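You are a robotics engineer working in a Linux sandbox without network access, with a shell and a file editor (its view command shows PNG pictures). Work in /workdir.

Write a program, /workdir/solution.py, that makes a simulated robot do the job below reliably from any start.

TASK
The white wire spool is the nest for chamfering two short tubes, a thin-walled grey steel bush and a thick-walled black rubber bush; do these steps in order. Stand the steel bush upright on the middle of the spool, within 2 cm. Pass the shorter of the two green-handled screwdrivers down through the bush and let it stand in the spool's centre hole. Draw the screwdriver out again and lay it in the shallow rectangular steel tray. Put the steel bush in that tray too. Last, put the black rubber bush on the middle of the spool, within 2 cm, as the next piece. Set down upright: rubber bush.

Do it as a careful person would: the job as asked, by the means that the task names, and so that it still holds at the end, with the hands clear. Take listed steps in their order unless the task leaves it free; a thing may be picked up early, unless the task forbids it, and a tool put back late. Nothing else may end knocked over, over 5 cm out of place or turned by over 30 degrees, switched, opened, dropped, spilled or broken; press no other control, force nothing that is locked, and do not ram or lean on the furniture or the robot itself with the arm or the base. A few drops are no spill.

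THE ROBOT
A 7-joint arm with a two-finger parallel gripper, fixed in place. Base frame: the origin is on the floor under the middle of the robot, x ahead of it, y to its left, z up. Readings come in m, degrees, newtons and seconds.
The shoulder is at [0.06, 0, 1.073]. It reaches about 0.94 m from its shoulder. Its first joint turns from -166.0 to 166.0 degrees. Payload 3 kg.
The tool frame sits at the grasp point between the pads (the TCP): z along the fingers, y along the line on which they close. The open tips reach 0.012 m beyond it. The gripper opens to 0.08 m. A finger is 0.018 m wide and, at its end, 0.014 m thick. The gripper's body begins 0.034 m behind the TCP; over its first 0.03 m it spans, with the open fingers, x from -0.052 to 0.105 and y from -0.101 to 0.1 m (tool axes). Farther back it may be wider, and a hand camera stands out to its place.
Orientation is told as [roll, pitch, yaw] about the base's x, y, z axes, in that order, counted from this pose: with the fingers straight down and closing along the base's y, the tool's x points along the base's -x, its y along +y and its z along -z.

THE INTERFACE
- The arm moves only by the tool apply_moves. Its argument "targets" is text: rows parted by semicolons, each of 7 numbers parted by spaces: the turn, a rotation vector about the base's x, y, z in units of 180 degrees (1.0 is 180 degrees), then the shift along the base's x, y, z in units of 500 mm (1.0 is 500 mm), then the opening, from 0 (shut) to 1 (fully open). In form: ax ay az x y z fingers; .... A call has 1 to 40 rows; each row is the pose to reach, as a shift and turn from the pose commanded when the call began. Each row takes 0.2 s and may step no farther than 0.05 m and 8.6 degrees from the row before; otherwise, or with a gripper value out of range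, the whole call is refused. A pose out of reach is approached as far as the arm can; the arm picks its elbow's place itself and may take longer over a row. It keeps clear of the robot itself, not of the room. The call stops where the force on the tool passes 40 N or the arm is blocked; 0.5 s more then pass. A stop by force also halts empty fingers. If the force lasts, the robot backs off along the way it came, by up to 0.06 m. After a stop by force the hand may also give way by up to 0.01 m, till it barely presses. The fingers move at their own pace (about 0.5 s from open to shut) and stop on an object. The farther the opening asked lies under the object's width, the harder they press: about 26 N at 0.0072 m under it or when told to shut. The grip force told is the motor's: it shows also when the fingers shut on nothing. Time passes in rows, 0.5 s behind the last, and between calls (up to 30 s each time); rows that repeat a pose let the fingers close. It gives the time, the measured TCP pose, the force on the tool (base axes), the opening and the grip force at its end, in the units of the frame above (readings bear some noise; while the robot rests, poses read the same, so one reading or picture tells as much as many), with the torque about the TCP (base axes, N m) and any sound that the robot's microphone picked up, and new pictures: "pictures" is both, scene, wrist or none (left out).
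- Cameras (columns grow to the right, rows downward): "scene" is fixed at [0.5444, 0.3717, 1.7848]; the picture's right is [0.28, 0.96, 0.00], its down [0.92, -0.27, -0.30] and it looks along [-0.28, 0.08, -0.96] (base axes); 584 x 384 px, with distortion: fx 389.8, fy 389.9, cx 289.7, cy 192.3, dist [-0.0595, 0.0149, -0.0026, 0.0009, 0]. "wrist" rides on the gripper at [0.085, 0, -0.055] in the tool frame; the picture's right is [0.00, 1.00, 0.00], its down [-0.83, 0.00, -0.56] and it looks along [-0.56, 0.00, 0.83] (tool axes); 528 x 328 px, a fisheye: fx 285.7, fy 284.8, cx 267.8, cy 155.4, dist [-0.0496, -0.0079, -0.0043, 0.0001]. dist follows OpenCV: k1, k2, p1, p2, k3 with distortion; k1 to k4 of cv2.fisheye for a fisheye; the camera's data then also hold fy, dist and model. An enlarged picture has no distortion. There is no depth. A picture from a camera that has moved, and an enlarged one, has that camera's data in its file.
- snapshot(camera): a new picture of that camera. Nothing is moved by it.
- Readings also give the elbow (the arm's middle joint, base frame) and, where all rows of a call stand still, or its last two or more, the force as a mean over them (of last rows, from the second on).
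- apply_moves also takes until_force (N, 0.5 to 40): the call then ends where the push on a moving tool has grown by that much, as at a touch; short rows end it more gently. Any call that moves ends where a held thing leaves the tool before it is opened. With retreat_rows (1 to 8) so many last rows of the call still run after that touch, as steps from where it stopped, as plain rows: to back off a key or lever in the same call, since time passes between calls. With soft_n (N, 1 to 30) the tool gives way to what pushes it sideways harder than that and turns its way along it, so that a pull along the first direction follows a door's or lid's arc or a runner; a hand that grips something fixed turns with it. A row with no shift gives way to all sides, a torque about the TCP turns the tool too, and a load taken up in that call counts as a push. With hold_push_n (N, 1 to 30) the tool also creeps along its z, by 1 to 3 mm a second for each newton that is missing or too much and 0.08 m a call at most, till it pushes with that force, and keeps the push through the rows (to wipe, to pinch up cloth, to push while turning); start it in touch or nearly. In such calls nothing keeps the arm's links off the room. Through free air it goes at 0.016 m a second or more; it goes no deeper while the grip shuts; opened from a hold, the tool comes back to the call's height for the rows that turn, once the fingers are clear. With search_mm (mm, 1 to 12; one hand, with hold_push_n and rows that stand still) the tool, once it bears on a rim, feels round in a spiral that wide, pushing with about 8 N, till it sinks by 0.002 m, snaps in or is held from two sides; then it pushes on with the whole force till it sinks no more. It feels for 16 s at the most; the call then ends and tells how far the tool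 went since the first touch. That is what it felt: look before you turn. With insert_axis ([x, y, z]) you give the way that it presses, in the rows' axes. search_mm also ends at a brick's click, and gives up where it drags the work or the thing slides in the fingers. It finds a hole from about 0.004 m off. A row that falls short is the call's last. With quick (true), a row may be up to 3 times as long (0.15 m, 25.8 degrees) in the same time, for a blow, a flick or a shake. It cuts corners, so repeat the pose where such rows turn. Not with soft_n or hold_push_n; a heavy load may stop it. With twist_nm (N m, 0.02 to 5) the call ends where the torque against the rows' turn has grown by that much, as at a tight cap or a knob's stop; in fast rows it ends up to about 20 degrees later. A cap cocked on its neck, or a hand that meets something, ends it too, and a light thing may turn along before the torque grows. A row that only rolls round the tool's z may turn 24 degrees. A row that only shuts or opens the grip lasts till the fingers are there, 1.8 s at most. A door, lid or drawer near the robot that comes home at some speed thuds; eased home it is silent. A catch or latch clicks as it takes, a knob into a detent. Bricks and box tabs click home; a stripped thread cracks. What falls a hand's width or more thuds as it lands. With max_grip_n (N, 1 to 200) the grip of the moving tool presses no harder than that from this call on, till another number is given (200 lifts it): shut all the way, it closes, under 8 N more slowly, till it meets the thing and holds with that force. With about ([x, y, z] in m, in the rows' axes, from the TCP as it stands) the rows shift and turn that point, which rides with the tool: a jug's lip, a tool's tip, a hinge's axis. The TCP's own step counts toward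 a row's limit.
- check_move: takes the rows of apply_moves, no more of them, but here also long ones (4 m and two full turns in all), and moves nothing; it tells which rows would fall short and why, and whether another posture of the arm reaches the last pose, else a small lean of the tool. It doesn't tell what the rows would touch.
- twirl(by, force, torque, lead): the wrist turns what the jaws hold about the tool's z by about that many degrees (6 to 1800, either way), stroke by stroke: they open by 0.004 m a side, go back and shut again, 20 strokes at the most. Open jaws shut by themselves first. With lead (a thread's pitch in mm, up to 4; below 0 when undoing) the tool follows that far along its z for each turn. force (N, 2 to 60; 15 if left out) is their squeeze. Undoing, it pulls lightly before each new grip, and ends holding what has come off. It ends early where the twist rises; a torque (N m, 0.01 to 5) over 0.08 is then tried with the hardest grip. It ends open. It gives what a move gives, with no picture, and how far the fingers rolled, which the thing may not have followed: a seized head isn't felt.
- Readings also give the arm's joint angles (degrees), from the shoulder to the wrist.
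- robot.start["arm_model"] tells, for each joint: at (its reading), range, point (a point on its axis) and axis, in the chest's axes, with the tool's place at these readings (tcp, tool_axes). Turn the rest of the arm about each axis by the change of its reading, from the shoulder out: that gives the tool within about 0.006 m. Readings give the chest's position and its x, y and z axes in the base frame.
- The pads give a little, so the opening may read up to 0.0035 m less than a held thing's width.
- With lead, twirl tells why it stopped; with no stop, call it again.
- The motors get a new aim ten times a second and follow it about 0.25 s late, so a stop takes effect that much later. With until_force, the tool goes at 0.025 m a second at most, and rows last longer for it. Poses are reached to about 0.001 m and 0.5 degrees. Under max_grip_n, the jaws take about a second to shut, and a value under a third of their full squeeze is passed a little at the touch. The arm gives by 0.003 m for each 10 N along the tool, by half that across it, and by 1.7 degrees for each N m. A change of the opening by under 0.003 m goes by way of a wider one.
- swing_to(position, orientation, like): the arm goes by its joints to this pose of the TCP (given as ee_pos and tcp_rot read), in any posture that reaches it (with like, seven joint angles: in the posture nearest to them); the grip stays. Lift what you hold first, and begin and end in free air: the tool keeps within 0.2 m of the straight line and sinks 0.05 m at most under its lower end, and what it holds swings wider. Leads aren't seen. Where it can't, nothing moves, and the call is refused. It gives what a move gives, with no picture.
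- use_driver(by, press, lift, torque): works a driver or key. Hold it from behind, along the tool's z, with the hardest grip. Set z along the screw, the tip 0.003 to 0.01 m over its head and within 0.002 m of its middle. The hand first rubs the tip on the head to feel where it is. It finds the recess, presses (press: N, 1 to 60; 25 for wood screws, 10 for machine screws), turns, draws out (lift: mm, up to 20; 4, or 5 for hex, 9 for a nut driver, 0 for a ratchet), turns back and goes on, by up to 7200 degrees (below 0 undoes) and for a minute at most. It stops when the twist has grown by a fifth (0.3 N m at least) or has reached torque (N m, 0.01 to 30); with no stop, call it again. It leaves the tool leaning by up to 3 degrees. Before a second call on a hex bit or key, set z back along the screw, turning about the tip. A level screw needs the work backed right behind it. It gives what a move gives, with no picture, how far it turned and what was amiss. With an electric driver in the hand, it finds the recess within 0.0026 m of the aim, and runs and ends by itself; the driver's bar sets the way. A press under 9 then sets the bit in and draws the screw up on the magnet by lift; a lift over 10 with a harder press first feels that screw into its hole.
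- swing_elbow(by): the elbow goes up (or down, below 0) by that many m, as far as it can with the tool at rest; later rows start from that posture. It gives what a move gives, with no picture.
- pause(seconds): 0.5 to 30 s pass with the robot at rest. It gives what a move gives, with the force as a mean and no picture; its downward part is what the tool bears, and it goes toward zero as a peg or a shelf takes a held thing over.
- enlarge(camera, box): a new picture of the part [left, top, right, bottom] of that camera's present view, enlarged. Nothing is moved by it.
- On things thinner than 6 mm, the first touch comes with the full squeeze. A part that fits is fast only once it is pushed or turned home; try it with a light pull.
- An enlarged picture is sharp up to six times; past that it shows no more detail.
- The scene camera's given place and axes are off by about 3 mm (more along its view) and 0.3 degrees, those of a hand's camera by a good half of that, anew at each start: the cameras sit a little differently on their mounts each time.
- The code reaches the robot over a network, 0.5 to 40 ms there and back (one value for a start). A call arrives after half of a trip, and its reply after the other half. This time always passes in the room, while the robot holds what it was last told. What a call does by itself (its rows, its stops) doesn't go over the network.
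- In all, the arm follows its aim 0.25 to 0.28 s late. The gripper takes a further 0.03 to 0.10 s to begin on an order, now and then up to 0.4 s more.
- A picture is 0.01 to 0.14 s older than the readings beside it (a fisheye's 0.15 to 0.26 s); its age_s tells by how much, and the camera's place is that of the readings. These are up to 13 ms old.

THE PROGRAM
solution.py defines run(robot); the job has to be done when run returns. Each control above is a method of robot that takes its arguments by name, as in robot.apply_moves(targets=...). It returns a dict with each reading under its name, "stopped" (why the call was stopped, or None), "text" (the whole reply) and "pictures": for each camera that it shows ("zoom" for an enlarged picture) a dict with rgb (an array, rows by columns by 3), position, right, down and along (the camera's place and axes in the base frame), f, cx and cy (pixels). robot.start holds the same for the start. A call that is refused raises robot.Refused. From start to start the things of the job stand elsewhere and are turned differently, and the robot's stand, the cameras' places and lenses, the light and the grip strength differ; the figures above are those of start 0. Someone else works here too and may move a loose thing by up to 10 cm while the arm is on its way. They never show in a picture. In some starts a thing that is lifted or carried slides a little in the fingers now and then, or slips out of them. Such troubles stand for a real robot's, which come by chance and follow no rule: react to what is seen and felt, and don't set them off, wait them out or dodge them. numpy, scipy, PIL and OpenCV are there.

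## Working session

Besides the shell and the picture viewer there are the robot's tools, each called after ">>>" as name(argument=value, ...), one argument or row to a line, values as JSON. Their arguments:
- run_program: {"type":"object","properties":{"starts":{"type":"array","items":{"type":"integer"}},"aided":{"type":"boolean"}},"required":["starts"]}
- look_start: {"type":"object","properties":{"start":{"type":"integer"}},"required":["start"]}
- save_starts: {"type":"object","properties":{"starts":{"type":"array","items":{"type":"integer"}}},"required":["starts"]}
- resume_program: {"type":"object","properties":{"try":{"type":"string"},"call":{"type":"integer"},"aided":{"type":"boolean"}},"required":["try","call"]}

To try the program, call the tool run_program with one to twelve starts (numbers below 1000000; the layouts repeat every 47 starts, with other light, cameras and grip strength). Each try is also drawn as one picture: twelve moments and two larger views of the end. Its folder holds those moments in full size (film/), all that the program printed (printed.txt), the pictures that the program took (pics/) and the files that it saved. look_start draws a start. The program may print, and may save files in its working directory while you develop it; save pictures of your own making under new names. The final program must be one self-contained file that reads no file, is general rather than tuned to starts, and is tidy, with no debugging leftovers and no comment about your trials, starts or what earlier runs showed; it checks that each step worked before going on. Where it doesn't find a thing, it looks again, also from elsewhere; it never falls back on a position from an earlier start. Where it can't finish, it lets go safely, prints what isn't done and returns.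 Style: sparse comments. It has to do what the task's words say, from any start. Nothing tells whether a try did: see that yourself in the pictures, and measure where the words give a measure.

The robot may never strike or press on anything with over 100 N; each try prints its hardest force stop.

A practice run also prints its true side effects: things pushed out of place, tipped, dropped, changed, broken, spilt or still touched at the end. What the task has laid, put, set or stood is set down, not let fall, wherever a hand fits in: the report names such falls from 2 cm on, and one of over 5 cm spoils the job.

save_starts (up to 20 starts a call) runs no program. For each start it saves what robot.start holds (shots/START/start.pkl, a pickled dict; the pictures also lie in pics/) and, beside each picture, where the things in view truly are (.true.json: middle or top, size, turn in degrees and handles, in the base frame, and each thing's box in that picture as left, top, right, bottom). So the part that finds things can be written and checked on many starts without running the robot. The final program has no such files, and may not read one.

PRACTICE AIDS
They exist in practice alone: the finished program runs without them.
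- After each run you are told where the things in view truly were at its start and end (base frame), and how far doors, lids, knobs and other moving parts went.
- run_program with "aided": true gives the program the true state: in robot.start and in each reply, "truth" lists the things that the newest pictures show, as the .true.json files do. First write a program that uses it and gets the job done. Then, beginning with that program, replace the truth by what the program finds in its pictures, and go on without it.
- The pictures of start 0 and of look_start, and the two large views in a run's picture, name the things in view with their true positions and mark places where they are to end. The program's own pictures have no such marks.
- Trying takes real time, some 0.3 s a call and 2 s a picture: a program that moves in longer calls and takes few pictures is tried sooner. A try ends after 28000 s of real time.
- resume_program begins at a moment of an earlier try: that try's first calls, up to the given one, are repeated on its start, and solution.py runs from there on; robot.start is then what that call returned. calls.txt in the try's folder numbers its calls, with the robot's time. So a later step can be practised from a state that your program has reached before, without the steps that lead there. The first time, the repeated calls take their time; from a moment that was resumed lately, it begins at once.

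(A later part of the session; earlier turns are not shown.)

```bash
cd /workdir && cat src/c3_map.py
```

```text
def thing_hull(name, thing, margin):
    """Points whose convex hull holds the thing, grown by the margin."""
    if name == 'spool':
        rim, _ = circle(SPOOL_RADIUS + margin, 16)
        return np.vstack([at_height(thing.centre, z) + rim for z in (BENCH, SPOOL_TOP)])
    if name == 'tray':
        corners = np.array([[1, 1], [1, -1], [-1, 1], [-1, -1]]) * (TRAY_HALF + margin)
        return np.vstack([at_height(thing.centre, z) + corners @ [thing.axis, np.cross(UP, thing.axis)]
                          for z in (BENCH, TRAY_RIM)])
    return np.vstack([centre + (radius + margin) * BALL for centre, radius in zip(*body_spheres(name, thing))])


def signed_distance(mask):
    return (ndimage.distance_transform_edt(~mask) - ndimage.distance_transform_edt(mask)).astype(np.float32)


def tumbled(release, thing):
    """A fallen bush's axis if it skidded a little, then turned a quarter for each side's length that it went on."""
    drift = (thing.centre - release.centre) * [1, 1, 0]
    if upright(release) and not upright(thing):
        drift = (drift @ thing.axis) * thing.axis
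    quarters = np.clip((np.linalg.norm(drift) - 0.009) / BUSHES['rubber'].height, 0.1, 4.5)
    return Rotation.from_rotvec(np.cross(UP, unit(drift)) * quarters * np.pi / 2).apply(release.axis)


class BenchMap:
    """Where the bench is bare, and where other things lie or stand on it, from scene pictures."""

    def __init__(self, edge):
        self.edge, self.middle, self.half, self.cell = edge, edge.centre + 0.3 * edge.axis, 0.9, 0.005
        self.known = self.used = False
        self.to_tall = self.to_used = None

    def add(self, view, things):
        """Fill in what was hidden so far; tell how much of the bench the robot still hides."""
        top = TopView(view, self.middle, self.half, self.cell)
        in_frame = view.frames(view.project(top.points), 4)
        on_bench = self.inward(top.points) > 0.02
        shown = on_bench & view.sees(top.points)
        for name, thing in things.items():
            view.cover(thing_hull(name, thing, 0.018))
        free = on_bench & view.sees(top.points)
        shade = top.log.mean(2)
        bare = np.quantile(shade[free], 0.7)
        for _ in range(2):
            weight = (free & (shade > bare - 0.3)).astype(np.float32)
            total, share = (cv2.GaussianBlur(a, (0, 0), 0.1 / self.cell) for a in (shade * weight, weight))
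            bare = total / (share + 1e-6)
        rough = cv2.morphologyEx(cv2.medianBlur(top.log, 3), cv2.MORPH_GRADIENT, disc(1)).max(2)
        odd = free & ((shade < bare - 0.6) | (rough > 0.15))
        used = cv2.morphologyEx(odd.astype(np.uint8), cv2.MORPH_CLOSE, disc(4))
        beyond = on_bench & ~in_frame
        self.used = np.where(self.known, self.used, ndimage.binary_fill_holes(used | beyond) & (free | beyond))
        self.known = self.known | shown
        tall = cv2.morphologyEx(self.used.astype(np.uint8), cv2.MORPH_OPEN, disc(0.03 / self.cell)) > 0
        self.to_tall, self.to_used = self.cell * signed_distance(tall), self.cell * signed_distance(self.used)
        return np.sum(on_bench & in_frame & ~self.known) * self.cell ** 2

    def inward(self, points):
        return (points - self.edge.centre) @ self.edge.axis

    def read(self, grid, points):
        return sample(grid, ((points - self.middle + self.half)[..., :2] / self.cell).clip(0, len(grid) - 1))


class Eyes:
    """Keeps track of where the things are, with the scene camera and the hand camera."""

    def __init__(self, robot, arm):
        self.robot, self.arm = robot, arm
        self.things, self.releases, self.glimpse = {}, {}, None
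        self.mount_error, self.strands = np.zeros(3), NO_POINTS
        self.first_view = self.masked('scene', robot.start['pictures']['scene'])
        self.map = BenchMap(find_bench_edge(self.first_view, arm.kinematics.shoulder))

    def masked(self, camera, picture):
        arm, view = self.arm, View(camera, picture)
        fingers = finger_points(arm.width)
        if camera == 'scene':
            view.cover_spheres(*arm.spheres())
            parts = [1.1 * np.vstack([HAND_POINTS, fingers])]
        else:
            view.eye -= arm.pose.R @ self.mount_error
            parts = [(fingers[fingers[:, 1] * side > 0, None] + 0.0015 * BALL).reshape(-1, 3) for side in (1, -1)]
            parts += [box_points((-0.02, 0.023), (y, y + 0.02), (-0.032, -0.05), 0.05)
                      for y in np.arange(-0.11, 0.11, 0.02)]
        for part in parts:
            view.cover(arm.pose.p + part @ arm.pose.R.T)
        if arm.held:
            centres, radii = body_spheres(arm.held, to_room(arm.pose, arm.in_hand))
            view.cover_spheres(centres, radii + 0.003)
        return view

    def shoot(self, camera='wrist'):
        return self.masked(camera, self.robot.snapshot(camera=camera)['pictures'][camera])

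    def closer(self, view, point):
        """An enlarged picture of the point's surroundings, where the view is too coarse for a bush."""
        if view.pixel_size(point) < 0.0005:
            return view
        size = np.array(view.shade.shape[::-1])
        half = max(0.055 / view.pixel_size(point), size[0] / 12)
        corner = np.clip(view.project(point) - half, 0, size - 2 * half - 1)
        box = [int(value) for value in (*corner, *corner + 2 * half)]
        return self.masked(view.camera, self.robot.enlarge(camera=view.camera, box=box)['pictures']['zoom'])

    def in_range(self, points):
        return (self.map.inward(points) > -0.008) & (level_distance(points, self.arm.kinematics.shoulder) < REACH)

    def bushes(self, view, centre, half, expected=False):
        """The bushes that show near the centre, likeliest first: name and pose."""
        spool = self.things.get('spool')

        def on_bench(points):
            allowed = self.in_range(points)
            if np.any(self.map.known):
                allowed &= self.map.read(self.map.to_tall, points) > -0.01
            if spool:
                sights = (view.eye - points) / (view.eye[2] - points[..., 2:])
                passing = points + sights * (SPOOL_TOP - points[..., 2:])
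                allowed &= level_distance(passing, spool.centre) > SPOOL_RADIUS - 0.005
                allowed &= level_distance(points, spool.centre) > SPOOL_RADIUS - 0.01
            return allowed

        spots = bush_spots(view, centre, half, BENCH, 4 + int(10 * half), on_bench)
        if spool and level_distance(centre, spool.centre) < half + SPOOL_RADIUS:
            spots += bush_spots(view, spool.centre, SPOOL_RADIUS, SPOOL_TOP, 1, lambda points: True)
        trials = [(centre, floor_under(self.things, centre), 0.27)] if expected else []
        trials += [(point, floor if floor == SPOOL_TOP else min(floor_under(self.things, point), TRAY_FLOOR), 0.33)
                   for value, point, floor in sorted(spots, key=lambda spot: -spot[0]) if value > 0.3]
        for point, floor, least in trials:
            close = self.closer(view, point)
            score, name, thing = best_bush(close, point, floor)
            if score > least:
                yield name, Thing(thing.centre, self.top_end(name, thing, close))

    def top_end(self, name, thing, view):
        """The way the bush's top points: as its wall shows, else as it has tumbled or toppled, else as before."""
        toward = facing_end(view, thing)
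        shown = top_shows(view, thing.centre, toward) if name == 'steel' and view.camera == 'wrist' else 0
        if abs(shown) > 0.3:
            return toward * np.sign(shown)
        if name in self.releases:
            likely = tumbled(self.releases[name], thing)
        else:
            centre, before = self.things.get(name, thing)
            likely = before + 0.5 * np.cross(np.cross(UP, unit(thing.centre - centre)), before) + 0.1 * UP
        return toward * (1 if toward @ likely >= 0 else -1)

    def propped(self, driver):
        """Whether the screwdriver, lying flat like this, would run into another thing."""
        centres, radii = body_spheres('driver', driver)
        on_spool = level_distance(centres, self.things['spool'].centre) < SPOOL_RADIUS + radii - 0.003
        on_rim = np.abs(tray_distance(self.things['tray'], centres) + 0.002) < radii
        on_bush = [level_distance(centres, thing.centre) < 0.01 + radii
                   for name, thing in self.things.items() if name in BUSHES]
        return np.any([on_spool, on_rim, *on_bush]) or self.map.read(self.map.to_tall, centres).min() < 0

    def driver(self, view, centre, half):
        fits = []
        for blob in green_blobs(view, centre):
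            point = blob_points(blob, BENCH + GRIP_RADIUS).mean(0)
            flat = lying_driver(blob, min(floor_under(self.things, point), TRAY_FLOOR))
            fits.append((*flat, blob, view.camera == 'scene' or not self.propped(flat[1])))
            if 'spool' in self.things:
                fits.append((*standing_driver(blob, self.things['spool']), blob, True))
        fits = [(score, thing, *rest) for score, thing, *rest in fits
                if score > 0.15 and self.in_range(thing.centre) and level_distance(thing.centre, centre) < half]
        if not fits:
            return None
        score, thing, blob, settled = best_fit(fits)
        if view.camera == 'scene':
            return thing
        if settled and score > (0.65 if upright(thing) else 0.78):
            self.glimpse = None
            return thing
        if self.glimpse and unit(self.glimpse.rays.mean(0)) @ unit(blob.rays.mean(0)) < 0.94:
            score, leaning = leaning_driver([blob, self.glimpse])
            if score > 0.68:
                return leaning
        self.glimpse = blob
        self.things['driver'] = thing
        return None

    def bush(self, name, view, centre, half):
        expected = name in self.things and level_distance(self.things[name].centre, centre) < 0.001
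        for kind, thing in self.bushes(view, centre, half, expected):
            if kind == name:
                return thing
            if thing.centre[2] > SPOOL_TOP:
                self.things[kind] = thing
        return self.bush_by_spool(name, view, centre, half) if 'spool' in self.things else None

    def bush_by_spool(self, name, view, centre, half):
        """The bush where it lies so near the spool that part of its outline is lost against the winding."""
        spool, tube = self.things['spool'], BUSHES[name]
        view = view.without(thing_hull('spool', spool, 0.0))

        def allowed(points):
            apart = [level_distance(points, thing.centre) > (SPOOL_RADIUS if other == 'spool' else 0.025)
                     for other, thing in self.things.items() if other != name]
            return np.all(apart, 0) & (level_distance(points, centre) < half)

        spots = bush_spots(view, spool.centre, SPOOL_RADIUS + 0.025, BENCH, 2, allowed)
        fits = [fit_bush(view, tube, point, BENCH, lying) for _, point, _ in spots for lying in (False, True)]
        score, thing = best_fit([(0.0, None)] + [(bush_score(view, tube, fit), fit) for fit in fits])
        return Thing(thing.centre, self.top_end(name, thing, view)) if score > 0.29 else None

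    def find(self, name, view, centre, half):
        """Look for the thing within `half` of the centre, and note where it is."""
        if name in BUSHES:
            thing = self.bush(name, view, centre, half)
        elif name == 'driver':
            thing = self.driver(view, centre, half)
        else:
            fits = (find_spool if name == 'spool' else find_tray)(view, centre, half)
            least = 0.52 if name == 'tray' else 0.62 if view.camera == 'scene' else 0.33
            thing = next((fit for score, fit in fits if score > least and self.map.inward(fit.centre) > 0
                          and level_distance(fit.centre, centre) < half), None)
        if thing is None:
            return False
        if name in ('spool', 'tray') and name in self.things:
            for other in LOOSE:
                if other in self.things and floor_under({name: self.things[name]}, self.things[other].centre) > BENCH:
                    centre, axis = self.things[other]
                    self.things[other] = Thing(centre + thing.centre - self.things[name].centre, axis)
        self.things[name] = thing
        return True

    def survey(self, view, names):
        """Look for the things all over the bench; tell which were not found."""
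        middle, half = self.map.middle, self.map.half
        missing = [name for name in names if name not in BUSHES and not self.find(name, view, middle, half)]
        bushes = [name for name in names if name in BUSHES]
        for name, thing in self.bushes(view, middle, half) if bushes else ():
            if name in bushes:
                bushes.remove(name)
                self.things[name] = thing
            if not bushes:
                break
        return missing + bushes

    def still_there(self, name, view):
        centre, axis = self.things[name]
        if name == 'spool':
            return self.find(name, view, centre, 0.015)
        x = np.array([*centre[:2], bearing(axis)]) + box_points((-0.004, 0.004), (-0.004, 0.004), (-1, 1), 0.006)
        return tray_fit(view, x, 0.005, 0.2).max() > 0.35

    def note_wire(self, name, view):
        """Note where the spool's loose wire runs near the thing."""
        thing, self.strands = self.things[name], NO_POINTS
        from_spool = level_distance(thing.centre, self.things['spool'].centre)
        if from_spool > WIRE_REACH or name == 'driver' and upright(thing):
            return
        if name in BUSHES:
            grown = BUSHES[name]._replace(outer=BUSHES[name].outer + 0.0007)
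            view.cover(bush_outline(grown, thing.centre[None], thing.axis[None], view.eye)[0][0][0])
        centres, radii = body_spheres('driver', self.things['driver'])
        view.cover_spheres(centres, radii + 0.003)
        view.cover(thing_hull('spool', self.things['spool'], 0.002))
        self.strands = find_strands(view, thing.centre)

    def learn_mount(self, sightings):
        """From sightings (centre, view, tool axes) of the spool, work out the hand camera's offset on its mount."""
        A, b = [0.25 * np.eye(5)[2:]], [np.zeros(3)]
        for centre, view, R in sightings:
            slope = (view.eye - centre)[:2] / (centre - view.eye)[2]
            A += [np.c_[np.eye(2), np.c_[np.eye(2), slope] @ R], 0.5 * np.r_[0, 0, R[2]][None]]
            b += [centre[:2], [0.5 * (spool_height(view, centre) - SPOOL_TOP)]]
        A, b = np.vstack(A), np.concatenate(b)
        x = np.linalg.lstsq(A, b, rcond=None)[0]
        if np.abs(A @ x - b).max() > 0.0018:
            return None
        self.mount_error += x[2:]
        return x[:2]

    def collar(self, view):
        return collar_place(view, to_room(self.arm.pose, self.arm.in_hand))

    def check_grip(self, view):
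        """Keep up with a held screwdriver that has slid along its axis."""
        centre, axis = self.arm.in_hand
        collar = self.collar(view) if self.arm.held == 'driver' and axis[0] > 0 and axis[2] > -0.1 else None
        if collar is not None and abs(collar - COLLAR) > 0.002:
            self.arm.in_hand = Thing(centre + (collar - COLLAR) * axis, axis)
```

```bash
cd /workdir && cat src/a_head.py src/b_arm.py
```

```text
"""Nest a steel bush on the spool, pass a screwdriver through it, clear both into the tray, nest the rubber bush."""
from collections import namedtuple
from contextlib import suppress
from copy import copy

import cv2
import numpy as np
from scipy import interpolate, ndimage, optimize
from scipy.spatial.transform import Rotation

BENCH = 0.76
SPOOL_TOP, SPOOL_RADIUS, HOLE_RADIUS = BENCH + 0.055, 0.056, 0.010
TRAY_FLOOR, TRAY_RIM, TRAY_HALF = BENCH + 0.004, BENCH + 0.025, np.array([0.110, 0.075])

Tube = namedtuple('Tube', 'outer inner height lying_height')
BUSHES = {'steel': Tube(0.016, 0.01385, 0.020, 0.0157), 'rubber': Tube(0.0147, 0.004, 0.026, 0.013)}
# The steel bush's wall is thicker at its foot than at its top.
STEEL_FOOT = Tube(0.0164, 0.0134, 0.020, 0.0157)

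# Along the screwdriver, from the middle of its grip toward its tip.
BUTT, COLLAR, TIP, GRIP_RADIUS = -0.023, 0.045, 0.100, 0.010

NAMES = {'spool': 'spool', 'tray': 'tray', 'steel': 'steel bush', 'rubber': 'rubber bush',
         'driver': 'short screwdriver'}
LOOSE = ('driver', 'steel', 'rubber')
HELD_WIDTH = {'steel': (0.028, 0.035), 'rubber': (0.021, 0.032), 'driver': (0.014, 0.024)}
OPEN_WIDTH = {'steel': 0.050, 'rubber': 0.048, 'driver': 0.040}
FULL_WIDTH = 0.08

CAMERA_PLACE = np.array([0.085, 0.0, -0.055])
CAMERA_ALONG, CAMERA_DOWN = np.array([-0.562, 0.0, 0.827]), np.array([-0.827, 0.0, -0.562])
REACH, WIRE_REACH = 0.98, 0.32

MAST = np.array([-0.16, 0.168, 0.0])
# Postures that fold the arm back over its shoulder, past the mast, and unfold it in front.
ROUND_THE_MAST = np.radians([[50, -45, 75, 110, 30, 110, 95], [75, -80, 35, 100, 25, 110, 60],
                             [75, -80, 0, 110, 25, 110, 45], [60, -52, 0, 122, 12, 88, 45],
                             [45, -25, 0, 135, 0, 65, 45]])

UP = np.array([0.0, 0.0, 1.0])
HAND_DOWN = np.diag([-1.0, 1.0, -1.0])
NO_POINTS = np.empty((0, 3))

Thing = namedtuple('Thing', 'centre axis')
Pose = namedtuple('Pose', 'p R')
Step = namedtuple('Step', 'name placings target words')


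class Setback(Exception):
    """A step did not go as planned; the job looks again and goes on from what it sees."""


class Slip(Setback):
    def __init__(self, name, release):
        super().__init__(f'the {NAMES[name]} slipped out of the fingers')
        self.name, self.release = name, release


class Lost(Exception):
    """A thing of the job is nowhere to be seen."""


def unit(v):
    return v / (np.linalg.norm(v, axis=-1, keepdims=True) + 1e-12)


def heading(degrees):
    a = np.radians(degrees)
    return np.stack([np.cos(a), np.sin(a), np.zeros_like(a)], -1)


def bearing(v):
    return np.degrees(np.arctan2(v[..., 1], v[..., 0]))


def level_distance(a, b):
    return np.linalg.norm(a[..., :2] - b[..., :2], axis=-1)


def at_height(p, z):
    return np.array([p[0], p[1], z])


def best_fit(fits):
    return max(fits, key=lambda fit: fit[0])


def upright(thing):
    return abs(thing.axis[2]) > 0.9


def top_up(thing):
    return thing.axis[2] > 0.9


def hand_axes(azimuth, tilt):
    """Tool axes with the camera toward `azimuth`, and the fingers leaning that way by `tilt`."""
    ahead, t = heading(azimuth), np.radians(tilt)
    x, z = ahead * np.cos(t) + UP * np.sin(t), ahead * np.sin(t) - UP * np.cos(t)
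    return np.column_stack([x, np.cross(z, x), z])


def to_tool(pose, thing):
    return Thing(pose.R.T @ (thing.centre - pose.p), pose.R.T @ thing.axis)


def to_room(pose, thing):
    return Thing(pose.p + pose.R @ thing.centre, pose.R @ thing.axis)


def shifted(pose, by):
    return Pose(pose.p + by, pose.R)


def raised(pose, by):
    return shifted(pose, by * UP)


def tray_distance(tray, points):
    """Signed level distance from the tray's rim, below zero inside."""
    offset = points - tray.centre
    q = np.abs(np.stack([offset @ tray.axis, offset @ np.cross(UP, tray.axis)], -1)) - TRAY_HALF
    return np.linalg.norm(np.maximum(q, 0), axis=-1) + np.minimum(q.max(-1), 0)


def floor_under(things, point):
    if 'spool' in things and level_distance(point, things['spool'].centre) < SPOOL_RADIUS:
        return SPOOL_TOP
    return TRAY_FLOOR if 'tray' in things and tray_distance(things['tray'], point) < 0 else BENCH


def box_points(xs, ys, zs, spacing):
    ranges = [np.linspace(a, b, max(2, int(abs(b - a) / spacing) + 2)) for a, b in (xs, ys, zs)]
    return np.stack(np.meshgrid(*ranges), -1).reshape(-1, 3)


def finger_points(width):
    parts = []
    for side in (1, -1):
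        y = side * (width / 2 + np.array([0, 0.014, 0.027]))
        parts += [box_points((-0.009, 0.009), y[:2], (-0.012, 0.012), 0.01),
                  box_points((-0.011, 0.011), y[1:], (-0.034, -0.022), 0.012)]
    return np.vstack(parts)


HAND_POINTS = np.vstack([
    box_points((-0.019, 0.019), (-0.103, 0.103), (-0.034, -0.036), 0.02),
    box_points((-0.031, 0.031), (-0.103, 0.103), (-0.08, -0.12), 0.04),
    box_points((-0.054, -0.03), (-0.017, 0.017), (-0.047, -0.088), 0.025),
    np.linspace((-0.054, -0.017, -0.047), (-0.054, 0.017, -0.047), 7),
    box_points((0.074, 0.098), (-0.014, 0.014), (-0.051, -0.088), 0.025),
    box_points((0.104, 0.109), (-0.014, 0.014), (-0.065, -0.08), 0.03),
    box_points((-0.045, 0.045), (-0.09, 0.06), (-0.125, -0.17), 0.05)])


def body_spheres(name, thing):
    """Centres and radii of spheres that together stand for a bush or the screwdriver."""
    if name == 'driver':
        along = np.linspace(BUTT + 0.006, TIP - 0.003, 15)
        return thing.centre + along[:, None] * thing.axis, np.where(along < COLLAR - 0.004, GRIP_RADIUS, 0.003)
    tube = BUSHES[name]
    return thing.centre[None], np.array([np.hypot(tube.outer, tube.height / 2)])


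class Kinematics:
    def __init__(self, start):
        model, chest = start['arm_model'], np.array(start['chest position'])
        self.zero = np.radians(model['at'])
        self.low, self.high = np.radians(model['range']).T
        self.points, self.axes = np.array(model['point']) + chest, unit(np.array(model['axis']))
        self.tcp, self.tool = np.array(model['tcp']) + chest, np.array(model['tool_axes']).T
        self.shoulder = self.points[1]
        self.skews = np.array([np.cross(np.eye(3), axis) for axis in self.axes])

    def forward(self, q):
        """Tool places, tool axes, joint points and joint axes for a batch of postures."""
        n = len(q)
        R, shift = np.tile(np.eye(3), (n, 1, 1)), np.zeros((n, 3))
        points, axes = np.empty((n, 7, 3)), np.empty((n, 7, 3))
        for j, skew in enumerate(self.skews):
            points[:, j], axes[:, j] = R @ self.points[j] + shift, R @ self.axes[j]
            angle = (q[:, j] - self.zero[j])[:, None, None]
            R = R @ (np.eye(3) + np.sin(angle) * skew + (1 - np.cos(angle)) * (skew @ skew))
            shift = points[:, j] - R @ self.points[j]
        return R @ self.tcp + shift, R @ self.tool, points, axes

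    def solve(self, poses, steps=50):
        """Elbow-up postures for the poses, and how awkward each is (infinite when out of reach)."""
        p, R = np.array([pose.p for pose in poses]), np.array([pose.R for pose in poses])
        middle, half = (self.high + self.low) / 2, (self.high - self.low) / 2
        q = np.tile(np.radians([0.0, 20, 0, 110, 0, 50, 0]), (len(p), 1))
        q[:, 0] = np.radians(bearing(p - 0.2 * R[:, :, 2] - self.shoulder))
        roll = q[:, 0] + np.radians(90 - bearing(R[:, :, 1]))
        q[:, 6] = (roll - middle[6] + np.pi) % (2 * np.pi) - np.pi + middle[6]
        for step in range(steps):
            at, turn, points, axes = self.forward(q)
            error = np.c_[p - at, 0.3 * Rotation.from_matrix(R @ turn.transpose(0, 2, 1)).as_rotvec()]
            miss = np.linalg.norm(error, axis=1)
            error *= np.minimum(1, 0.1 / (miss + 1e-9))[:, None]
            Jt = np.concatenate([np.cross(axes, at[:, None] - points), 0.3 * axes], 2)
            J = Jt.transpose(0, 2, 1)
            inward = -0.15 * ((q - middle) / half) ** 5 * (step < steps - 10)
            rest = np.linalg.solve(J @ Jt + 6e-4 * np.eye(6), error[..., None] - J @ inward[..., None])
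            q = np.clip(q + inward + (Jt @ rest)[..., 0], self.low, self.high)
        room = np.degrees(np.minimum(q - self.low, self.high - q))
        room[:, 3] = np.minimum(room[:, 3], np.degrees(q[:, 3]) - 26)
        cost = np.sum(np.maximum(0, 1 - room / 30) ** 2, 1) * 3 + 0.3 * np.abs(q[:, 2]) + 0.2 * np.abs(q[:, 4])
        return q, np.where((miss < 0.001) & (room.min(1) > 2), cost, np.inf)


def between(a, b, step=0.04, turn=7.0):
    """Evenly spaced poses on the straight way from a to b, without a."""
    spin = Rotation.from_matrix(b.R @ a.R.T).as_rotvec()
    n = int(max(np.linalg.norm(b.p - a.p) / step, np.degrees(np.linalg.norm(spin)) / turn)) + 1
    return [Pose(a.p + (b.p - a.p) * k / n, Rotation.from_rotvec(spin * k / n).as_matrix() @ a.R)
            for k in range(1, n + 1)]


def before_stop(way, rest):
    """Where on its way the hand was when the cause arose that brought it to rest; a stop takes some rows to act."""
    points = interpolate.make_interp_spline(np.arange(len(way)), [pose.p for pose in way], k=1)
    rows = np.arange(0, len(way) - 0.95, 0.1)
    row = rows[np.argmin(np.linalg.norm(points(rows) - rest.p, axis=1))]
    row = max(0, row - (4.0 if row < len(way) - 2.3 else 2.7))
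    return Pose(points(row), way[round(row)].R)


class Arm:
    def __init__(self, robot):
        self.robot, self.kinematics = robot, Kinematics(robot.start)
        self.held, self.in_hand = None, None
        self.opening = FULL_WIDTH
        self.read(robot.start)
        self.aim = self.pose

    def read(self, reply):
        R = Rotation.from_euler('xyz', reply['tcp_rot'], degrees=True).as_matrix() @ HAND_DOWN
        self.pose = Pose(np.array(reply['ee_pos'], float), R)
        self.joints, self.width = np.radians(reply['joint angles']), reply['gripper_width']

    def rows(self, poses):
        rows, last = [], np.zeros(3)
        for p, R in poses:
            turn = Rotation.from_matrix(R @ self.aim.R.T).as_rotvec()
            last = min(turn, turn - 2 * np.pi * unit(turn), key=lambda option: np.linalg.norm(option - last))
            rows.append([*last / np.pi, *(p - self.aim.p) / 0.5, self.opening / FULL_WIDTH])
        return ';'.join(' '.join(f'{value:.5f}' for value in row) for row in rows)

    def can_follow(self, poses):
        stride = len(poses) // 36 + 1
        try:
            reply = self.robot.check_move(targets=self.rows(poses[:-1:stride] + poses[-1:]))
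        except self.robot.Refused:
            return False
        return 'fall short' not in reply['text']

    def follow(self, poses, **options):
        """Go through the poses; False where the arm was stopped or fell short."""
        for first in range(0, len(poses), 24):
            start, part = self.aim, poses[first:first + 24]
            reply = self.robot.apply_moves(targets=self.rows(part), **options)
            self.read(reply)
            arrived = not reply['stopped'] and np.linalg.norm(self.pose.p - part[-1].p) < 0.015
            self.aim = part[-1] if arrived else self.pose
            self.check_hold([start] + part if reply['stopped'] else None)
            if not arrived:
                return False
        return True

    def check_hold(self, way=None):
        if self.held and self.width < 0.6 * HELD_WIDTH[self.held][0]:
            name, self.held = self.held, None
            raise Slip(name, to_room(before_stop(way, self.pose) if way else self.pose, self.in_hand))

    def go(self, poses):
        if not self.follow(poses + poses[-1:]):
            raise Setback('the arm was stopped on its way')

    def move(self, pose, step=0.03):
        self.go(between(self.aim, pose, step))

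    def settle(self, pose):
        """Move to the pose and take out what the arm falls short of it."""
        self.move(pose, 0.015)
        for _ in range(3):
            if np.linalg.norm(self.pose.p - pose.p) < 0.0008:
                break
            self.aim = Pose(self.pose.p, self.aim.R)
            self.move(pose, 0.002)

    def lower(self, z, slow_from, force=3.0):
        """Go straight down to the height z, more slowly near the end; True where a touch ended it."""
        near, end = (Pose(at_height(self.aim.p, min(height, self.aim.p[2])), self.aim.R) for height in (slow_from, z))
        return not (self.follow(between(self.aim, near, 0.005), until_force=force)
                    and self.follow(between(near, end, 0.002), until_force=force))

    def rise(self, by, step=0.012):
        self.move(raised(self.aim, by), step)

    def drag(self, by):
        """Slide the hand along while it presses lightly on what is under it."""
        self.follow(between(self.aim, shifted(self.aim, by), 0.004), hold_push_n=4)
        self.aim = Pose(self.pose.p, self.aim.R)

    def swing(self, pose, joints):
        angles = Rotation.from_matrix(pose.R @ HAND_DOWN).as_euler('xyz', degrees=True)
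        try:
            reply = self.robot.swing_to(position=pose.p.tolist(), orientation=angles.tolist(),
                                        like=np.degrees(joints).tolist())
        except self.robot.Refused:
            return False
        self.read(reply)
        self.aim = self.pose
        self.check_hold()
        return not reply['stopped']

    def come_round_mast(self):
        """Where the forearm lies behind the mast on the robot's stand, bring it round to the front."""
        elbow, wrist = self.kinematics.forward(self.joints[None])[2][0, 3:5]
        ahead = unit((wrist - elbow) * [1, 1, 0])
        if ahead @ (MAST - elbow) < 0.1 or np.cross(ahead, MAST - elbow)[2] > 0.07:
            return
        for p, R, joints in zip(*self.kinematics.forward(ROUND_THE_MAST)[:2], ROUND_THE_MAST):
            if not self.swing(Pose(p, R), joints):
                raise Setback('the arm could not get round the mast')

    def open(self, width):
        self.held = None
        for self.opening in np.linspace(self.width, width, 3)[1:].clip(0, FULL_WIDTH):
            self.follow([self.aim] * 2)

    def grip(self, name, thing):
        self.opening = 0.0
        self.follow([self.aim] * 4)
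        low, high = HELD_WIDTH[name]
        if not low < self.width < high:
            self.open(OPEN_WIDTH[name])
            raise Setback(f'the fingers did not get the {NAMES[name]}')
        centre, axis = to_tool(self.pose, thing)
        self.held, self.in_hand = name, Thing(centre * [1, 0, 1], unit(axis * [1, 0, 1]))

    def wait(self, seconds):
        self.read(self.robot.pause(seconds=seconds))
        self.check_hold()

    def spheres(self, joints=None):
        """Centres and radii of spheres that cover the arm's links."""
        _, _, points, axes = self.kinematics.forward((self.joints if joints is None else joints)[None])
        chain = [self.kinematics.shoulder - 0.3 * UP, *points[0, [1, 3, 5, 6]], points[0, 6] + 0.05 * axes[0, 6]]
        centres = np.vstack([np.linspace(a, b, 8) for a, b in zip(chain, chain[1:])])
        return centres, np.repeat([0.11, 0.12, 0.125, 0.08, 0.06], 8)
```

```bash
cd /workdir && cat src/c_vision.py
```

```text
def sample(image, uv):
    """Bilinear values of the image at the pixels uv; zero outside it."""
    flat = uv.reshape(-1, 2).astype(np.float32)
    padded = np.pad(flat, ((0, -len(flat) % 1024), (0, 0))).reshape(-1, 1024, 2)
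    values = cv2.remap(image, padded, None, cv2.INTER_LINEAR)
    return values.reshape(-1, *image.shape[2:])[:len(flat)].reshape(uv.shape[:-1] + image.shape[2:])


def disc(radius):
    size = 2 * int(round(radius)) + 1
    return cv2.getStructuringElement(cv2.MORPH_ELLIPSE, (size, size))


def edge_field(image, sigma):
    """Edge direction as a doubled angle, of length near one on the crest of a clear edge."""
    smooth = cv2.GaussianBlur(image, (0, 0), sigma)
    gx, gy = (cv2.Sobel(smooth, cv2.CV_32F, *order) / 8 for order in ((1, 0), (0, 1)))
    xx, yy, xy = (gx * gx).mean(2), (gy * gy).mean(2), (gx * gy).mean(2)
    size = 2 * int(sigma + 0.8) + 1
    norm = cv2.dilate(xx + yy, np.ones((size, size), np.uint8)) + (0.045 / (sigma + 0.7)) ** 2
    return np.dstack([(xx - yy) / norm, 2 * xy / norm]).astype(np.float32)


class View:
    """One picture, with its camera's model and the part of it that the robot does not cover."""

    def __init__(self, camera, picture):
        self.camera = camera
        self.rgb = picture['rgb'].astype(np.float32)
        self.eye = np.array(picture['position'], float)
        axes = np.column_stack([picture['right'], picture['down'], picture['along']])
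        self.axes = Rotation.from_matrix(axes).as_matrix()
        self.focal = np.array([picture['f'], picture.get('fy', picture['f'])])
        self.middle = np.array([picture['cx'], picture['cy']])
        self.dist, self.fisheye = picture.get('dist'), picture.get('model') == 'fisheye'
        self.log = np.log(self.rgb + 12)
        self.shade = cv2.GaussianBlur(self.log.mean(2), (0, 0), 0.7)
        self.clear = np.zeros(self.shade.shape, np.float32)
        self.clear[1:-1, 1:-1] = 1
        if self.fisheye:
            rows, columns = np.indices(self.shade.shape)
            self.clear[np.hypot(columns - self.middle[0], rows - self.middle[1]) > 0.96 * self.focal[0]] = 0
        self.fields = {}

    def bend(self, xy):
        if self.dist is None:
            return xy
        d, r2 = self.dist, np.sum(xy * xy, -1, keepdims=True)
        if self.fisheye:
            angle = np.arctan(np.sqrt(r2))
            a2 = angle * angle
            return xy * angle * (1 + a2 * (d[0] + a2 * (d[1] + a2 * (d[2] + a2 * d[3])))) / np.sqrt(r2 + 1e-18)
        r2 = np.minimum(r2, 2.0)
        skew = np.array([d[3], d[2]])
        return xy * (1 + r2 * (d[0] + r2 * (d[1] + r2 * d[4])) + 2 * (xy @ skew)[..., None]) + r2 * skew

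    def project(self, points):
        local = (points - self.eye) @ self.axes
        return self.bend(local[..., :2] / np.maximum(local[..., 2:], 1e-4)) * self.focal + self.middle

    def rays(self, uv):
        goal = (uv - self.middle) / self.focal
        xy = goal.copy()
        for _ in range(25):
            xy += goal - self.bend(xy)
        return unit(np.concatenate([xy, np.ones_like(xy[..., :1])], -1)) @ self.axes.T

    def pixel_size(self, point):
        return np.linalg.norm(point - self.eye) / self.focal[0]

    def frames(self, uv, margin):
        return np.all((uv > margin) & (uv < np.array(self.shade.shape[::-1]) - 1 - margin), -1)

    def sees(self, points):
        return sample(self.clear, self.project(points)) > 0.99

    def cover(self, points):
        """Mark the convex body spanned by the points as blocking the view."""
        ahead = points[(points - self.eye) @ self.axes[:, 2] > 0.01]
        if len(ahead) > 2:
            corners = self.project(ahead).clip(-3000, 3000).round().astype(np.int32)
            cv2.fillConvexPoly(self.clear, cv2.convexHull(corners), 0)

    def without(self, points):
        view = copy(self)
        view.clear = self.clear.copy()
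        view.cover(points)
        return view

    def cover_spheres(self, centres, radii):
        for centre, radius in zip(centres, radii):
            self.cover(centre + radius * BALL)

    def edges(self, sigma):
        sigma = max(0.7, round(sigma * 2) / 2)
        if sigma not in self.fields:
            self.fields[sigma] = edge_field(self.log, sigma)
        return self.fields[sigma]

    def match(self, points, steps, sigma):
        """For short segments (points, steps): how well an edge runs along each, its length, and whether it shows."""
        uv = self.project(points)
        along = (self.project(points + 0.1 * steps) - uv) * 10
        length = np.linalg.norm(along, axis=-1) + 1e-9
        x, y = along[..., 0] / length, along[..., 1] / length
        field = sample(self.edges(sigma), uv)
        return field[..., 0] * (y * y - x * x) - field[..., 1] * 2 * x * y, length, sample(self.clear, uv)

    def fit(self, points, steps, sigma):
        """How well edges run along a whole outline, and the share of it in view."""
        match, length, clear = self.match(points, steps, sigma)
        share = length * clear / length.sum(-1, keepdims=True)
        return (match * share).sum(-1) / np.maximum(share.sum(-1), 0.6), share.sum(-1)

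    def tone(self, points, quantile=0.5):
        """Log brightness at the visible ones of the points."""
        values = sample(self.shade, self.project(points))[self.sees(points)]
        return np.quantile(values, quantile) if len(values) else np.nan


BALL = unit(box_points((-1, 1), (-1, 1), (-1, 1), 0.9))


class TopView:
    """A square of one level, as a view shows it, resampled on a grid."""

    def __init__(self, view, centre, half, cell):
        ticks = np.arange(-half, half, cell)
        self.cell = cell
        self.points = centre + np.stack([*np.meshgrid(ticks, ticks), np.zeros((len(ticks),) * 2)], -1)
        uv = view.project(self.points)
        coarse = 0.4 * cell / view.pixel_size(centre)
        self.log = sample(cv2.GaussianBlur(view.log, (0, 0), coarse) if coarse > 0.6 else view.log, uv)
        self.clear = ndimage.binary_erosion(sample(view.clear, uv) > 0.99, iterations=2)
        self.field = edge_field(self.log, 1.0) * self.clear[..., None]

    def response(self, offsets, steps):
        """At each cell, how well edges run along an outline that is laid there."""
        cells = np.round(offsets[:, :2] / self.cell).astype(int)
        reach = np.abs(cells).max()
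        kernel = np.zeros((2 * reach + 1, 2 * reach + 1, 2), np.float32)
        x, y = unit(steps)[:, :2].T
        np.add.at(kernel, (cells[:, 1] + reach, cells[:, 0] + reach), np.c_[y * y - x * x, -2 * x * y] / len(x))
        return sum(cv2.filter2D(self.field[..., k], -1, kernel[..., k], borderType=cv2.BORDER_CONSTANT) for k in (0, 1))

    def blur(self, image, size):
        weight = self.clear.astype(np.float32)
        total, share = (cv2.GaussianBlur(a, (0, 0), size / self.cell) for a in (image * weight, weight))
        return total / (share + 1e-3)

    def peaks(self, score, count, apart):
        top = (score == ndimage.maximum_filter(score, int(apart / self.cell) | 1)) & (score > 0)
        rows, columns = np.nonzero(top)
        order = np.argsort(-score[top])[:count]
        return rows[order], columns[order]


def circle(radius, count=48):
    """Points on a level circle about the origin, and the steps between them."""
    angles = np.arange(count) * 360 / count
    return radius * heading(angles), radius * 2 * np.pi / count * heading(angles + 90)


def climb(score, start, steps, rounds):
    """Pattern search: `score` rates a batch of parameter rows."""
    moves = np.stack(np.meshgrid(*[[0, -1, 1]] * len(start)), -1).reshape(-1, len(start)) * np.array(steps)
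    best = np.array(start, float)
    for k in range(rounds):
        for _ in range(6):
            i = np.argmax(score(best + moves / 2 ** k))
            best += moves[i] / 2 ** k
            if i == 0:
                break
    return best


def spool_fit(view, centres, sigma):
    (rim, rim_steps), (hole, hole_steps) = circle(SPOOL_RADIUS, 64), circle(HOLE_RADIUS, 16)
    outer, seen = view.fit(centres[:, None] + rim, rim_steps, sigma)
    return outer + 0.15 * view.fit(centres[:, None] + hole, hole_steps, sigma)[0], seen


def spool_score(view, centre):
    """Edges at the rim, an even bright face, and something dark at its middle."""
    edges, seen = spool_fit(view, centre[None], 1.0)
    face = centre + np.vstack([circle(radius)[0] for radius in (0.04, 0.047)])
    middle = centre + np.vstack([circle(radius, 16)[0] for radius in (0.003, 0.007, 0.012)])
    uneven = view.tone(face, 0.8) - view.tone(face, 0.3)
    dark = np.nan_to_num(view.tone(face) - view.tone(middle, 0.15), nan=0.4)
    return np.nan_to_num(edges[0] + min(dark, 0.6) - 0.6 - max(0, uneven - 0.25)) if seen[0] > 0.4 else 0.0


def find_spool(view, centre, half):
    top = TopView(view, at_height(centre, SPOOL_TOP), half + SPOOL_RADIUS + 0.02, 0.003)
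    found = []
    for point in top.points[top.peaks(top.response(*circle(SPOOL_RADIUS, 120)), 6, 0.03)]:
        for step, rounds in ((0.002, 2), (0.0007, 3)):
            sigma = step / view.pixel_size(point)
            xy = climb(lambda x: spool_fit(view, np.c_[x, [SPOOL_TOP] * len(x)], sigma)[0],
                       point[:2], [step, step], rounds)
            point = at_height(xy, SPOOL_TOP)
        found.append((spool_score(view, point), Thing(point, UP)))
    return sorted(found, key=lambda item: -item[0])


def spool_height(view, centre):
    """The height of the spool's face, as its size in the picture tells it."""
    ways = np.array([[1, 0, 0], [0, 1, 0], (centre - view.eye) / (centre - view.eye)[2]])
    x = np.zeros(3)
    for step in (0.0014, 0.0005):
        sigma = step / view.pixel_size(centre)
        x = climb(lambda batch: spool_fit(view, centre + batch @ ways, sigma)[0], x, [step, step, 3 * step], 3)
    return centre[2] + x[2]


def tray_outline(angles, inset=0.0):
    long, short = TRAY_HALF - inset
    along, across = np.linspace(0.018 - long, long - 0.018, 40), np.linspace(0.018 - short, short - 0.018, 26)
    points = np.vstack([np.c_[along, np.full(40, side * short)] for side in (1, -1)]
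                       + [np.c_[np.full(26, side * long), across] for side in (1, -1)])
    steps = np.repeat([[-0.005, 0], [0.005, 0], [0, 0.005], [0, -0.005]], [40, 40, 26, 26], 0)
    frame = np.stack([heading(angles), heading(angles + 90)], -2)
    return points @ frame, steps @ frame


def tray_fit(view, x, gap, least_seen=0.6):
    """How much darker it is just inside the silhouette than just outside, for rows of (x, y, bearing)."""
    (rim, steps), (base, _) = tray_outline(x[:, 2], 0.001), tray_outline(x[:, 2], 0.006)
    rim, base = (part + np.c_[x[:, :2], [z] * len(x)][:, None] for part, z in ((rim, TRAY_RIM), (base, BENCH + 0.002)))
    outward = unit(np.cross(steps, UP))
    sight = view.eye - base
    facing = np.sum(sight * outward, -1) > 0.22 * sight[..., 2]
    edge = np.where(facing[..., None], base, rim)
    outside, inside = (view.project(edge + side * gap * outward) for side in (1, -1))
    seen = np.minimum(sample(view.clear, outside), sample(view.clear, inside))
    contrast = np.tanh((sample(view.shade, outside) - sample(view.shade, inside)) / 0.5)
    return (contrast * seen).mean(1) / np.maximum(seen.mean(1), least_seen)


def find_tray(view, centre, half):
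    top = TopView(view, at_height(centre, TRAY_RIM - 0.005), half + 0.15, 0.005)
    angles = np.arange(0.0, 180, 4)
    responses = np.array([top.response(*outline) for outline in zip(*tray_outline(angles, 0.002))])
    rows, columns = top.peaks(responses.max(0), 6, 0.02)
    found = []
    for point, angle in zip(top.points[rows, columns], angles[responses.argmax(0)[rows, columns]]):
        x = [*point[:2], angle]
        for gap in (0.009, 0.005, max(0.0025, 1.2 * view.pixel_size(point))):
            x = climb(lambda batch: tray_fit(view, batch, gap), x, [gap / 2, gap / 2, 250 * gap], 2)
        edges = view.fit(tray_outline(x[2], 0.001)[0] + at_height(x, TRAY_RIM), tray_outline(x[2])[1], 1.0)[0]
        found.append((tray_fit(view, x[None], gap)[0] + 0.3 * edges, Thing(at_height(x, TRAY_RIM), heading(x[2]))))
    return sorted(found, key=lambda item: -item[0])


def find_bench_edge(view, shoulder):
    """The bench's near edge, as a point on it and the way inward: the longest step from dark to bright."""
    def steps(angles, distances):
        inward, along = heading(angles)[:, None, None], heading(angles + 90)[:, None, None]
        lines = distances[:, None, None] * inward + np.arange(-0.7, 0.7, 0.01)[:, None] * along
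        uv = view.project(at_height(shoulder, BENCH) + lines)
        shade, seen = sample(view.shade, uv), sample(view.clear, uv)
        return (np.tanh((shade[:, 3:] - shade[:, :-3]) / 0.15) * seen[:, 3:] * seen[:, :-3]).sum(2)

    angles, distances = np.arange(-180.0, 180, 1.5), np.arange(0.12, 0.65, 0.005)
    for _ in range(2):
        score = steps(angles, distances)
        i, j = np.unravel_index(np.argmax(score), score.shape)
        angles, i = angles[i] + np.linspace(-1.5, 1.5, 13), 6
    return Thing(at_height(shoulder, BENCH) + (distances[j] + 0.0075) * heading(angles[i]), heading(angles[i]))


def bush_outline(tube, centres, axes, eye):
    """For a batch of poses: segments of the silhouette and of the edges within it, and how open the bore shows."""
    sight = eye - centres
    ahead = np.sum(sight * axes, -1, keepdims=True)
    radial = sight - ahead * axes
    aside = np.linalg.norm(radial, axis=-1, keepdims=True) + 1e-9
    a, u = (axes * np.where(ahead < 0, -1, 1))[:, None], unit(radial)[:, None]
    w = np.cross(a, u)
    near, far = (centres[:, None] + a * side * tube.height / 2 for side in (1, -1))
    limb = np.arccos(np.minimum(1, tube.outer / aside))
    k = np.minimum(0.9, tube.height / (np.abs(ahead) + tube.height / 2))
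    crossing = (tube.inner ** 2 * (2 - k) - aside ** 2 * k) / (2 * tube.inner * (1 - k) * aside)
    hidden = np.arccos(np.clip(crossing, -1, 1))

    def arc(centre, radius, start, end, count):
        span = (end - start) / count + 0 * limb
        angle = (start + span * (np.arange(count) + 0.5))[..., None]
        return (centre + radius * (np.cos(angle) * u + np.sin(angle) * w),
                radius * span[..., None] * (np.cos(angle) * w - np.sin(angle) * u))

    def side_line(angle):
        points = near + tube.outer * (np.cos(angle) * u + np.sin(angle) * w)
        points = points - a * tube.height * np.linspace(0.1, 0.9, 5)[:, None]
        return points, np.broadcast_to(a * tube.height / 5, points.shape)

    silhouette = [arc(near, tube.outer, limb, 2 * np.pi - limb, 20), arc(far, tube.outer, -limb, limb, 14),
                  side_line(limb[..., None]), side_line(-limb[..., None])]
    within = [arc(near, tube.inner, 0, 2 * np.pi, 24), arc(near, tube.outer, -limb, limb, 12),
              arc(far, tube.inner, hidden, 2 * np.pi - hidden, 10)]
    openness = np.clip(3 * (np.abs(ahead) - tube.height / 2) / np.hypot(ahead, aside) - 0.3, 0, 1)[:, 0]
    return *([np.concatenate(part, 1) for part in zip(*parts)] for parts in (silhouette, within)), openness


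def bush_fit(view, tube, centres, axes, sigma):
    silhouette, within, openness = bush_outline(tube, centres, axes, view.eye)
    share = openness * (0.45 if tube.inner > tube.outer / 2 else 0.2)
    return (1 - share) * view.fit(*silhouette, sigma)[0] + share * view.fit(*within, sigma)[0] + 0.1 * (openness - 1)


def resting_bush(tube, x, floor):
    """Centres and axes for rows of (x, y) standing, or of (x, y, bearing) lying."""
    if x.shape[1] == 2:
        return np.c_[x, [floor + tube.height / 2] * len(x)], np.tile(UP, (len(x), 1))
    return np.c_[x[:, :2], [floor + tube.lying_height] * len(x)], heading(x[:, 2])


def fit_bush(view, tube, point, floor, lying):
    def score(x, blur):
        return bush_fit(view, tube, *resting_bush(tube, x, floor), blur / view.pixel_size(point))

    best = np.array([*point[:2], 80.0][:2 + lying])
    for reach, count, turns, blur in ((0.015, 11, np.arange(-80, 90, 20), 0.0018),
                                      (0.0036, 7 if lying else 13, np.arange(-12, 13, 6), 0.0006)):
        ticks = np.linspace(-reach, reach, count)
        grid = best + np.stack(np.meshgrid(*[ticks, ticks, turns][:len(best)]), -1).reshape(-1, len(best))
        best = grid[np.argmax(score(grid, blur))]
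    best = climb(lambda x: score(x, 0.0004), best, [0.0004, 0.0004, 2][:len(best)], 2)
    centres, axes = resting_bush(tube, best[None], floor)
    return Thing(centres[0], axes[0])


def bush_score(view, tube, thing):
    """Edges where the model has them, an outline that is closed all round, and something dark in it."""
    sigma = 0.0005 / view.pixel_size(thing.centre)
    points, steps = (part[0] for part in bush_outline(tube, thing.centre[None], thing.axis[None], view.eye)[0])
    match, length, clear = view.match(points, steps, sigma)
    outward = unit(view.project(points) - view.project(thing.centre))
    weights = length * np.maximum(0, heading(np.arange(0, 360, 45))[:, :2] @ outward.T) ** 4
    sectors = np.sort((weights * clear) @ match / weights.sum(1))
    around, inside = (thing.centre + np.vstack([k * (points - thing.centre) for k in scales])
                      for scales in ((1.5, 1.9), (0.2, 0.45, 0.65, 0.85)))
    dark = np.nan_to_num(view.tone(around, 0.6) - view.tone(inside, 0.1))
    return (0.7 * bush_fit(view, tube, thing.centre[None], thing.axis[None], sigma)[0] + 0.3 * sectors[:3].mean()
            - 0.3 * max(0, 0.7 - dark) - 0.03 * (not upright(thing)))


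def end_rings(tube, centre, toward, radii, count):
    """Circles of these radii on the end of a bush that faces `toward`."""
    ring = Rotation.align_vectors([toward], [UP])[0].apply(circle(1.0, count)[0])
    return centre + toward * tube.height / 2 + np.asarray(radii)[:, None, None] * ring


def facing_end(view, thing):
    return thing.axis * np.sign(thing.axis @ (view.eye - thing.centre))


def rubber_shows(view, thing):
    """Whether the near end is an even face with a small dark bore (near 1) or not (near -1)."""
    toward = facing_end(view, thing)
    face, bore = (end_rings(BUSHES['rubber'], thing.centre, toward, radii, 36)
                  for radii in ((0.007, 0.009, 0.011), (0.001, 0.002, 0.003)))
    contrast = view.tone(face) - view.tone(bore, 0.25) - (view.tone(face, 0.9) - view.tone(face, 0.1))
    return np.nan_to_num(np.clip(contrast, -1, 1)) * min(1, 3 * toward @ unit(view.eye - thing.centre))


def best_bush(view, point, floor):
    """The bush, standing or lying, that best explains what shows at the point: score, name and pose."""
    fits = []
    for name, tube in (*BUSHES.items(), ('steel', STEEL_FOOT)):
        for lying in (False, True):
            thing = fit_bush(view, tube, point, floor, lying)
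            bonus = 0.12 * rubber_shows(view, thing) - 0.14 if name == 'rubber' else 0
            fits.append((bush_score(view, tube, thing) + bonus, name, thing))
    return best_fit(fits)


def top_shows(view, centre, toward):
    """Whether the steel bush's end that faces `toward` is its top (near 1) or its foot (near -1)."""
    tube, step = BUSHES['steel'], 0.00005
    points = end_rings(tube, centre, toward, np.arange(0.0115, 0.0185, step), 180)
    rings = sample(view.log, view.project(points))
    slopes = ndimage.gaussian_filter(rings, (2, 1.5, 0), order=(1, 0, 0), mode='nearest')
    slopes = np.linalg.norm(slopes, axis=2) * view.sees(points)
    crests = slopes * (slopes == ndimage.maximum_filter1d(slopes, 13, axis=0))
    edges = ndimage.gaussian_filter1d(np.tanh(crests / 0.02) ** 2, 2.5, axis=0)
    walls = [round((end.outer - end.inner) / step) for end in (tube, STEEL_FOOT)]
    thin, thick = (np.sum(edges[wall:] * edges[:-wall]) for wall in walls)
    return (thin - thick) / (thin + thick + 2)


def bush_spots(view, centre, half, floor, count, allowed):
    """Places on one level where something small stands out."""
    top = TopView(view, at_height(centre, floor + 0.015), half + 0.04, 0.002)
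    shade = top.log.mean(2)
    dark = np.clip(top.blur(shade, 0.025) - top.blur(shade, 0.007), -0.2, 0.4)
    strength = np.linalg.norm(top.field, axis=2)
    alone = top.blur(strength, 0.012) - top.blur(strength, 0.035)
    score = (top.response(*circle(0.015)) + dark + 1.5 * alone) * top.clear * allowed(top.points)
    cells = top.peaks(score * (level_distance(top.points, centre) < half), count, 0.025)
    return [(value, point, floor) for value, point in zip(score[cells], top.points[cells])]


def find_strands(view, centre):
    """Points on thin dark lines around the centre, such as the spool's loose wire, and a little past their ends."""
    top = TopView(view, centre, 0.05, 0.0007)
    shown = view.sees(top.points)
    ridges = cv2.morphologyEx(top.log[..., 2], cv2.MORPH_BLACKHAT, disc(0.0025 / top.cell)) > 0.3
    labels, _ = ndimage.label(ridges & shown, np.ones((3, 3)))
    in_the_open = labels[ndimage.distance_transform_edt(shown) * top.cell > 0.002]
    lines = [k + 1 for k, box in enumerate(ndimage.find_objects(labels))
             if k + 1 in in_the_open and np.hypot(*labels[box].shape) * top.cell > 0.007]
    cells = tuple(np.argwhere(np.isin(labels, lines))[::5].T)
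    across = cv2.GaussianBlur(edge_field(top.log, 1.0) * shown[..., None], (0, 0), 0.002 / top.cell)[cells]
    along = heading(bearing(across) / 2 + 90)
    return (top.points[cells] + np.linspace(-0.01, 0.01, 5)[:, None, None] * along).reshape(-1, 3)
```

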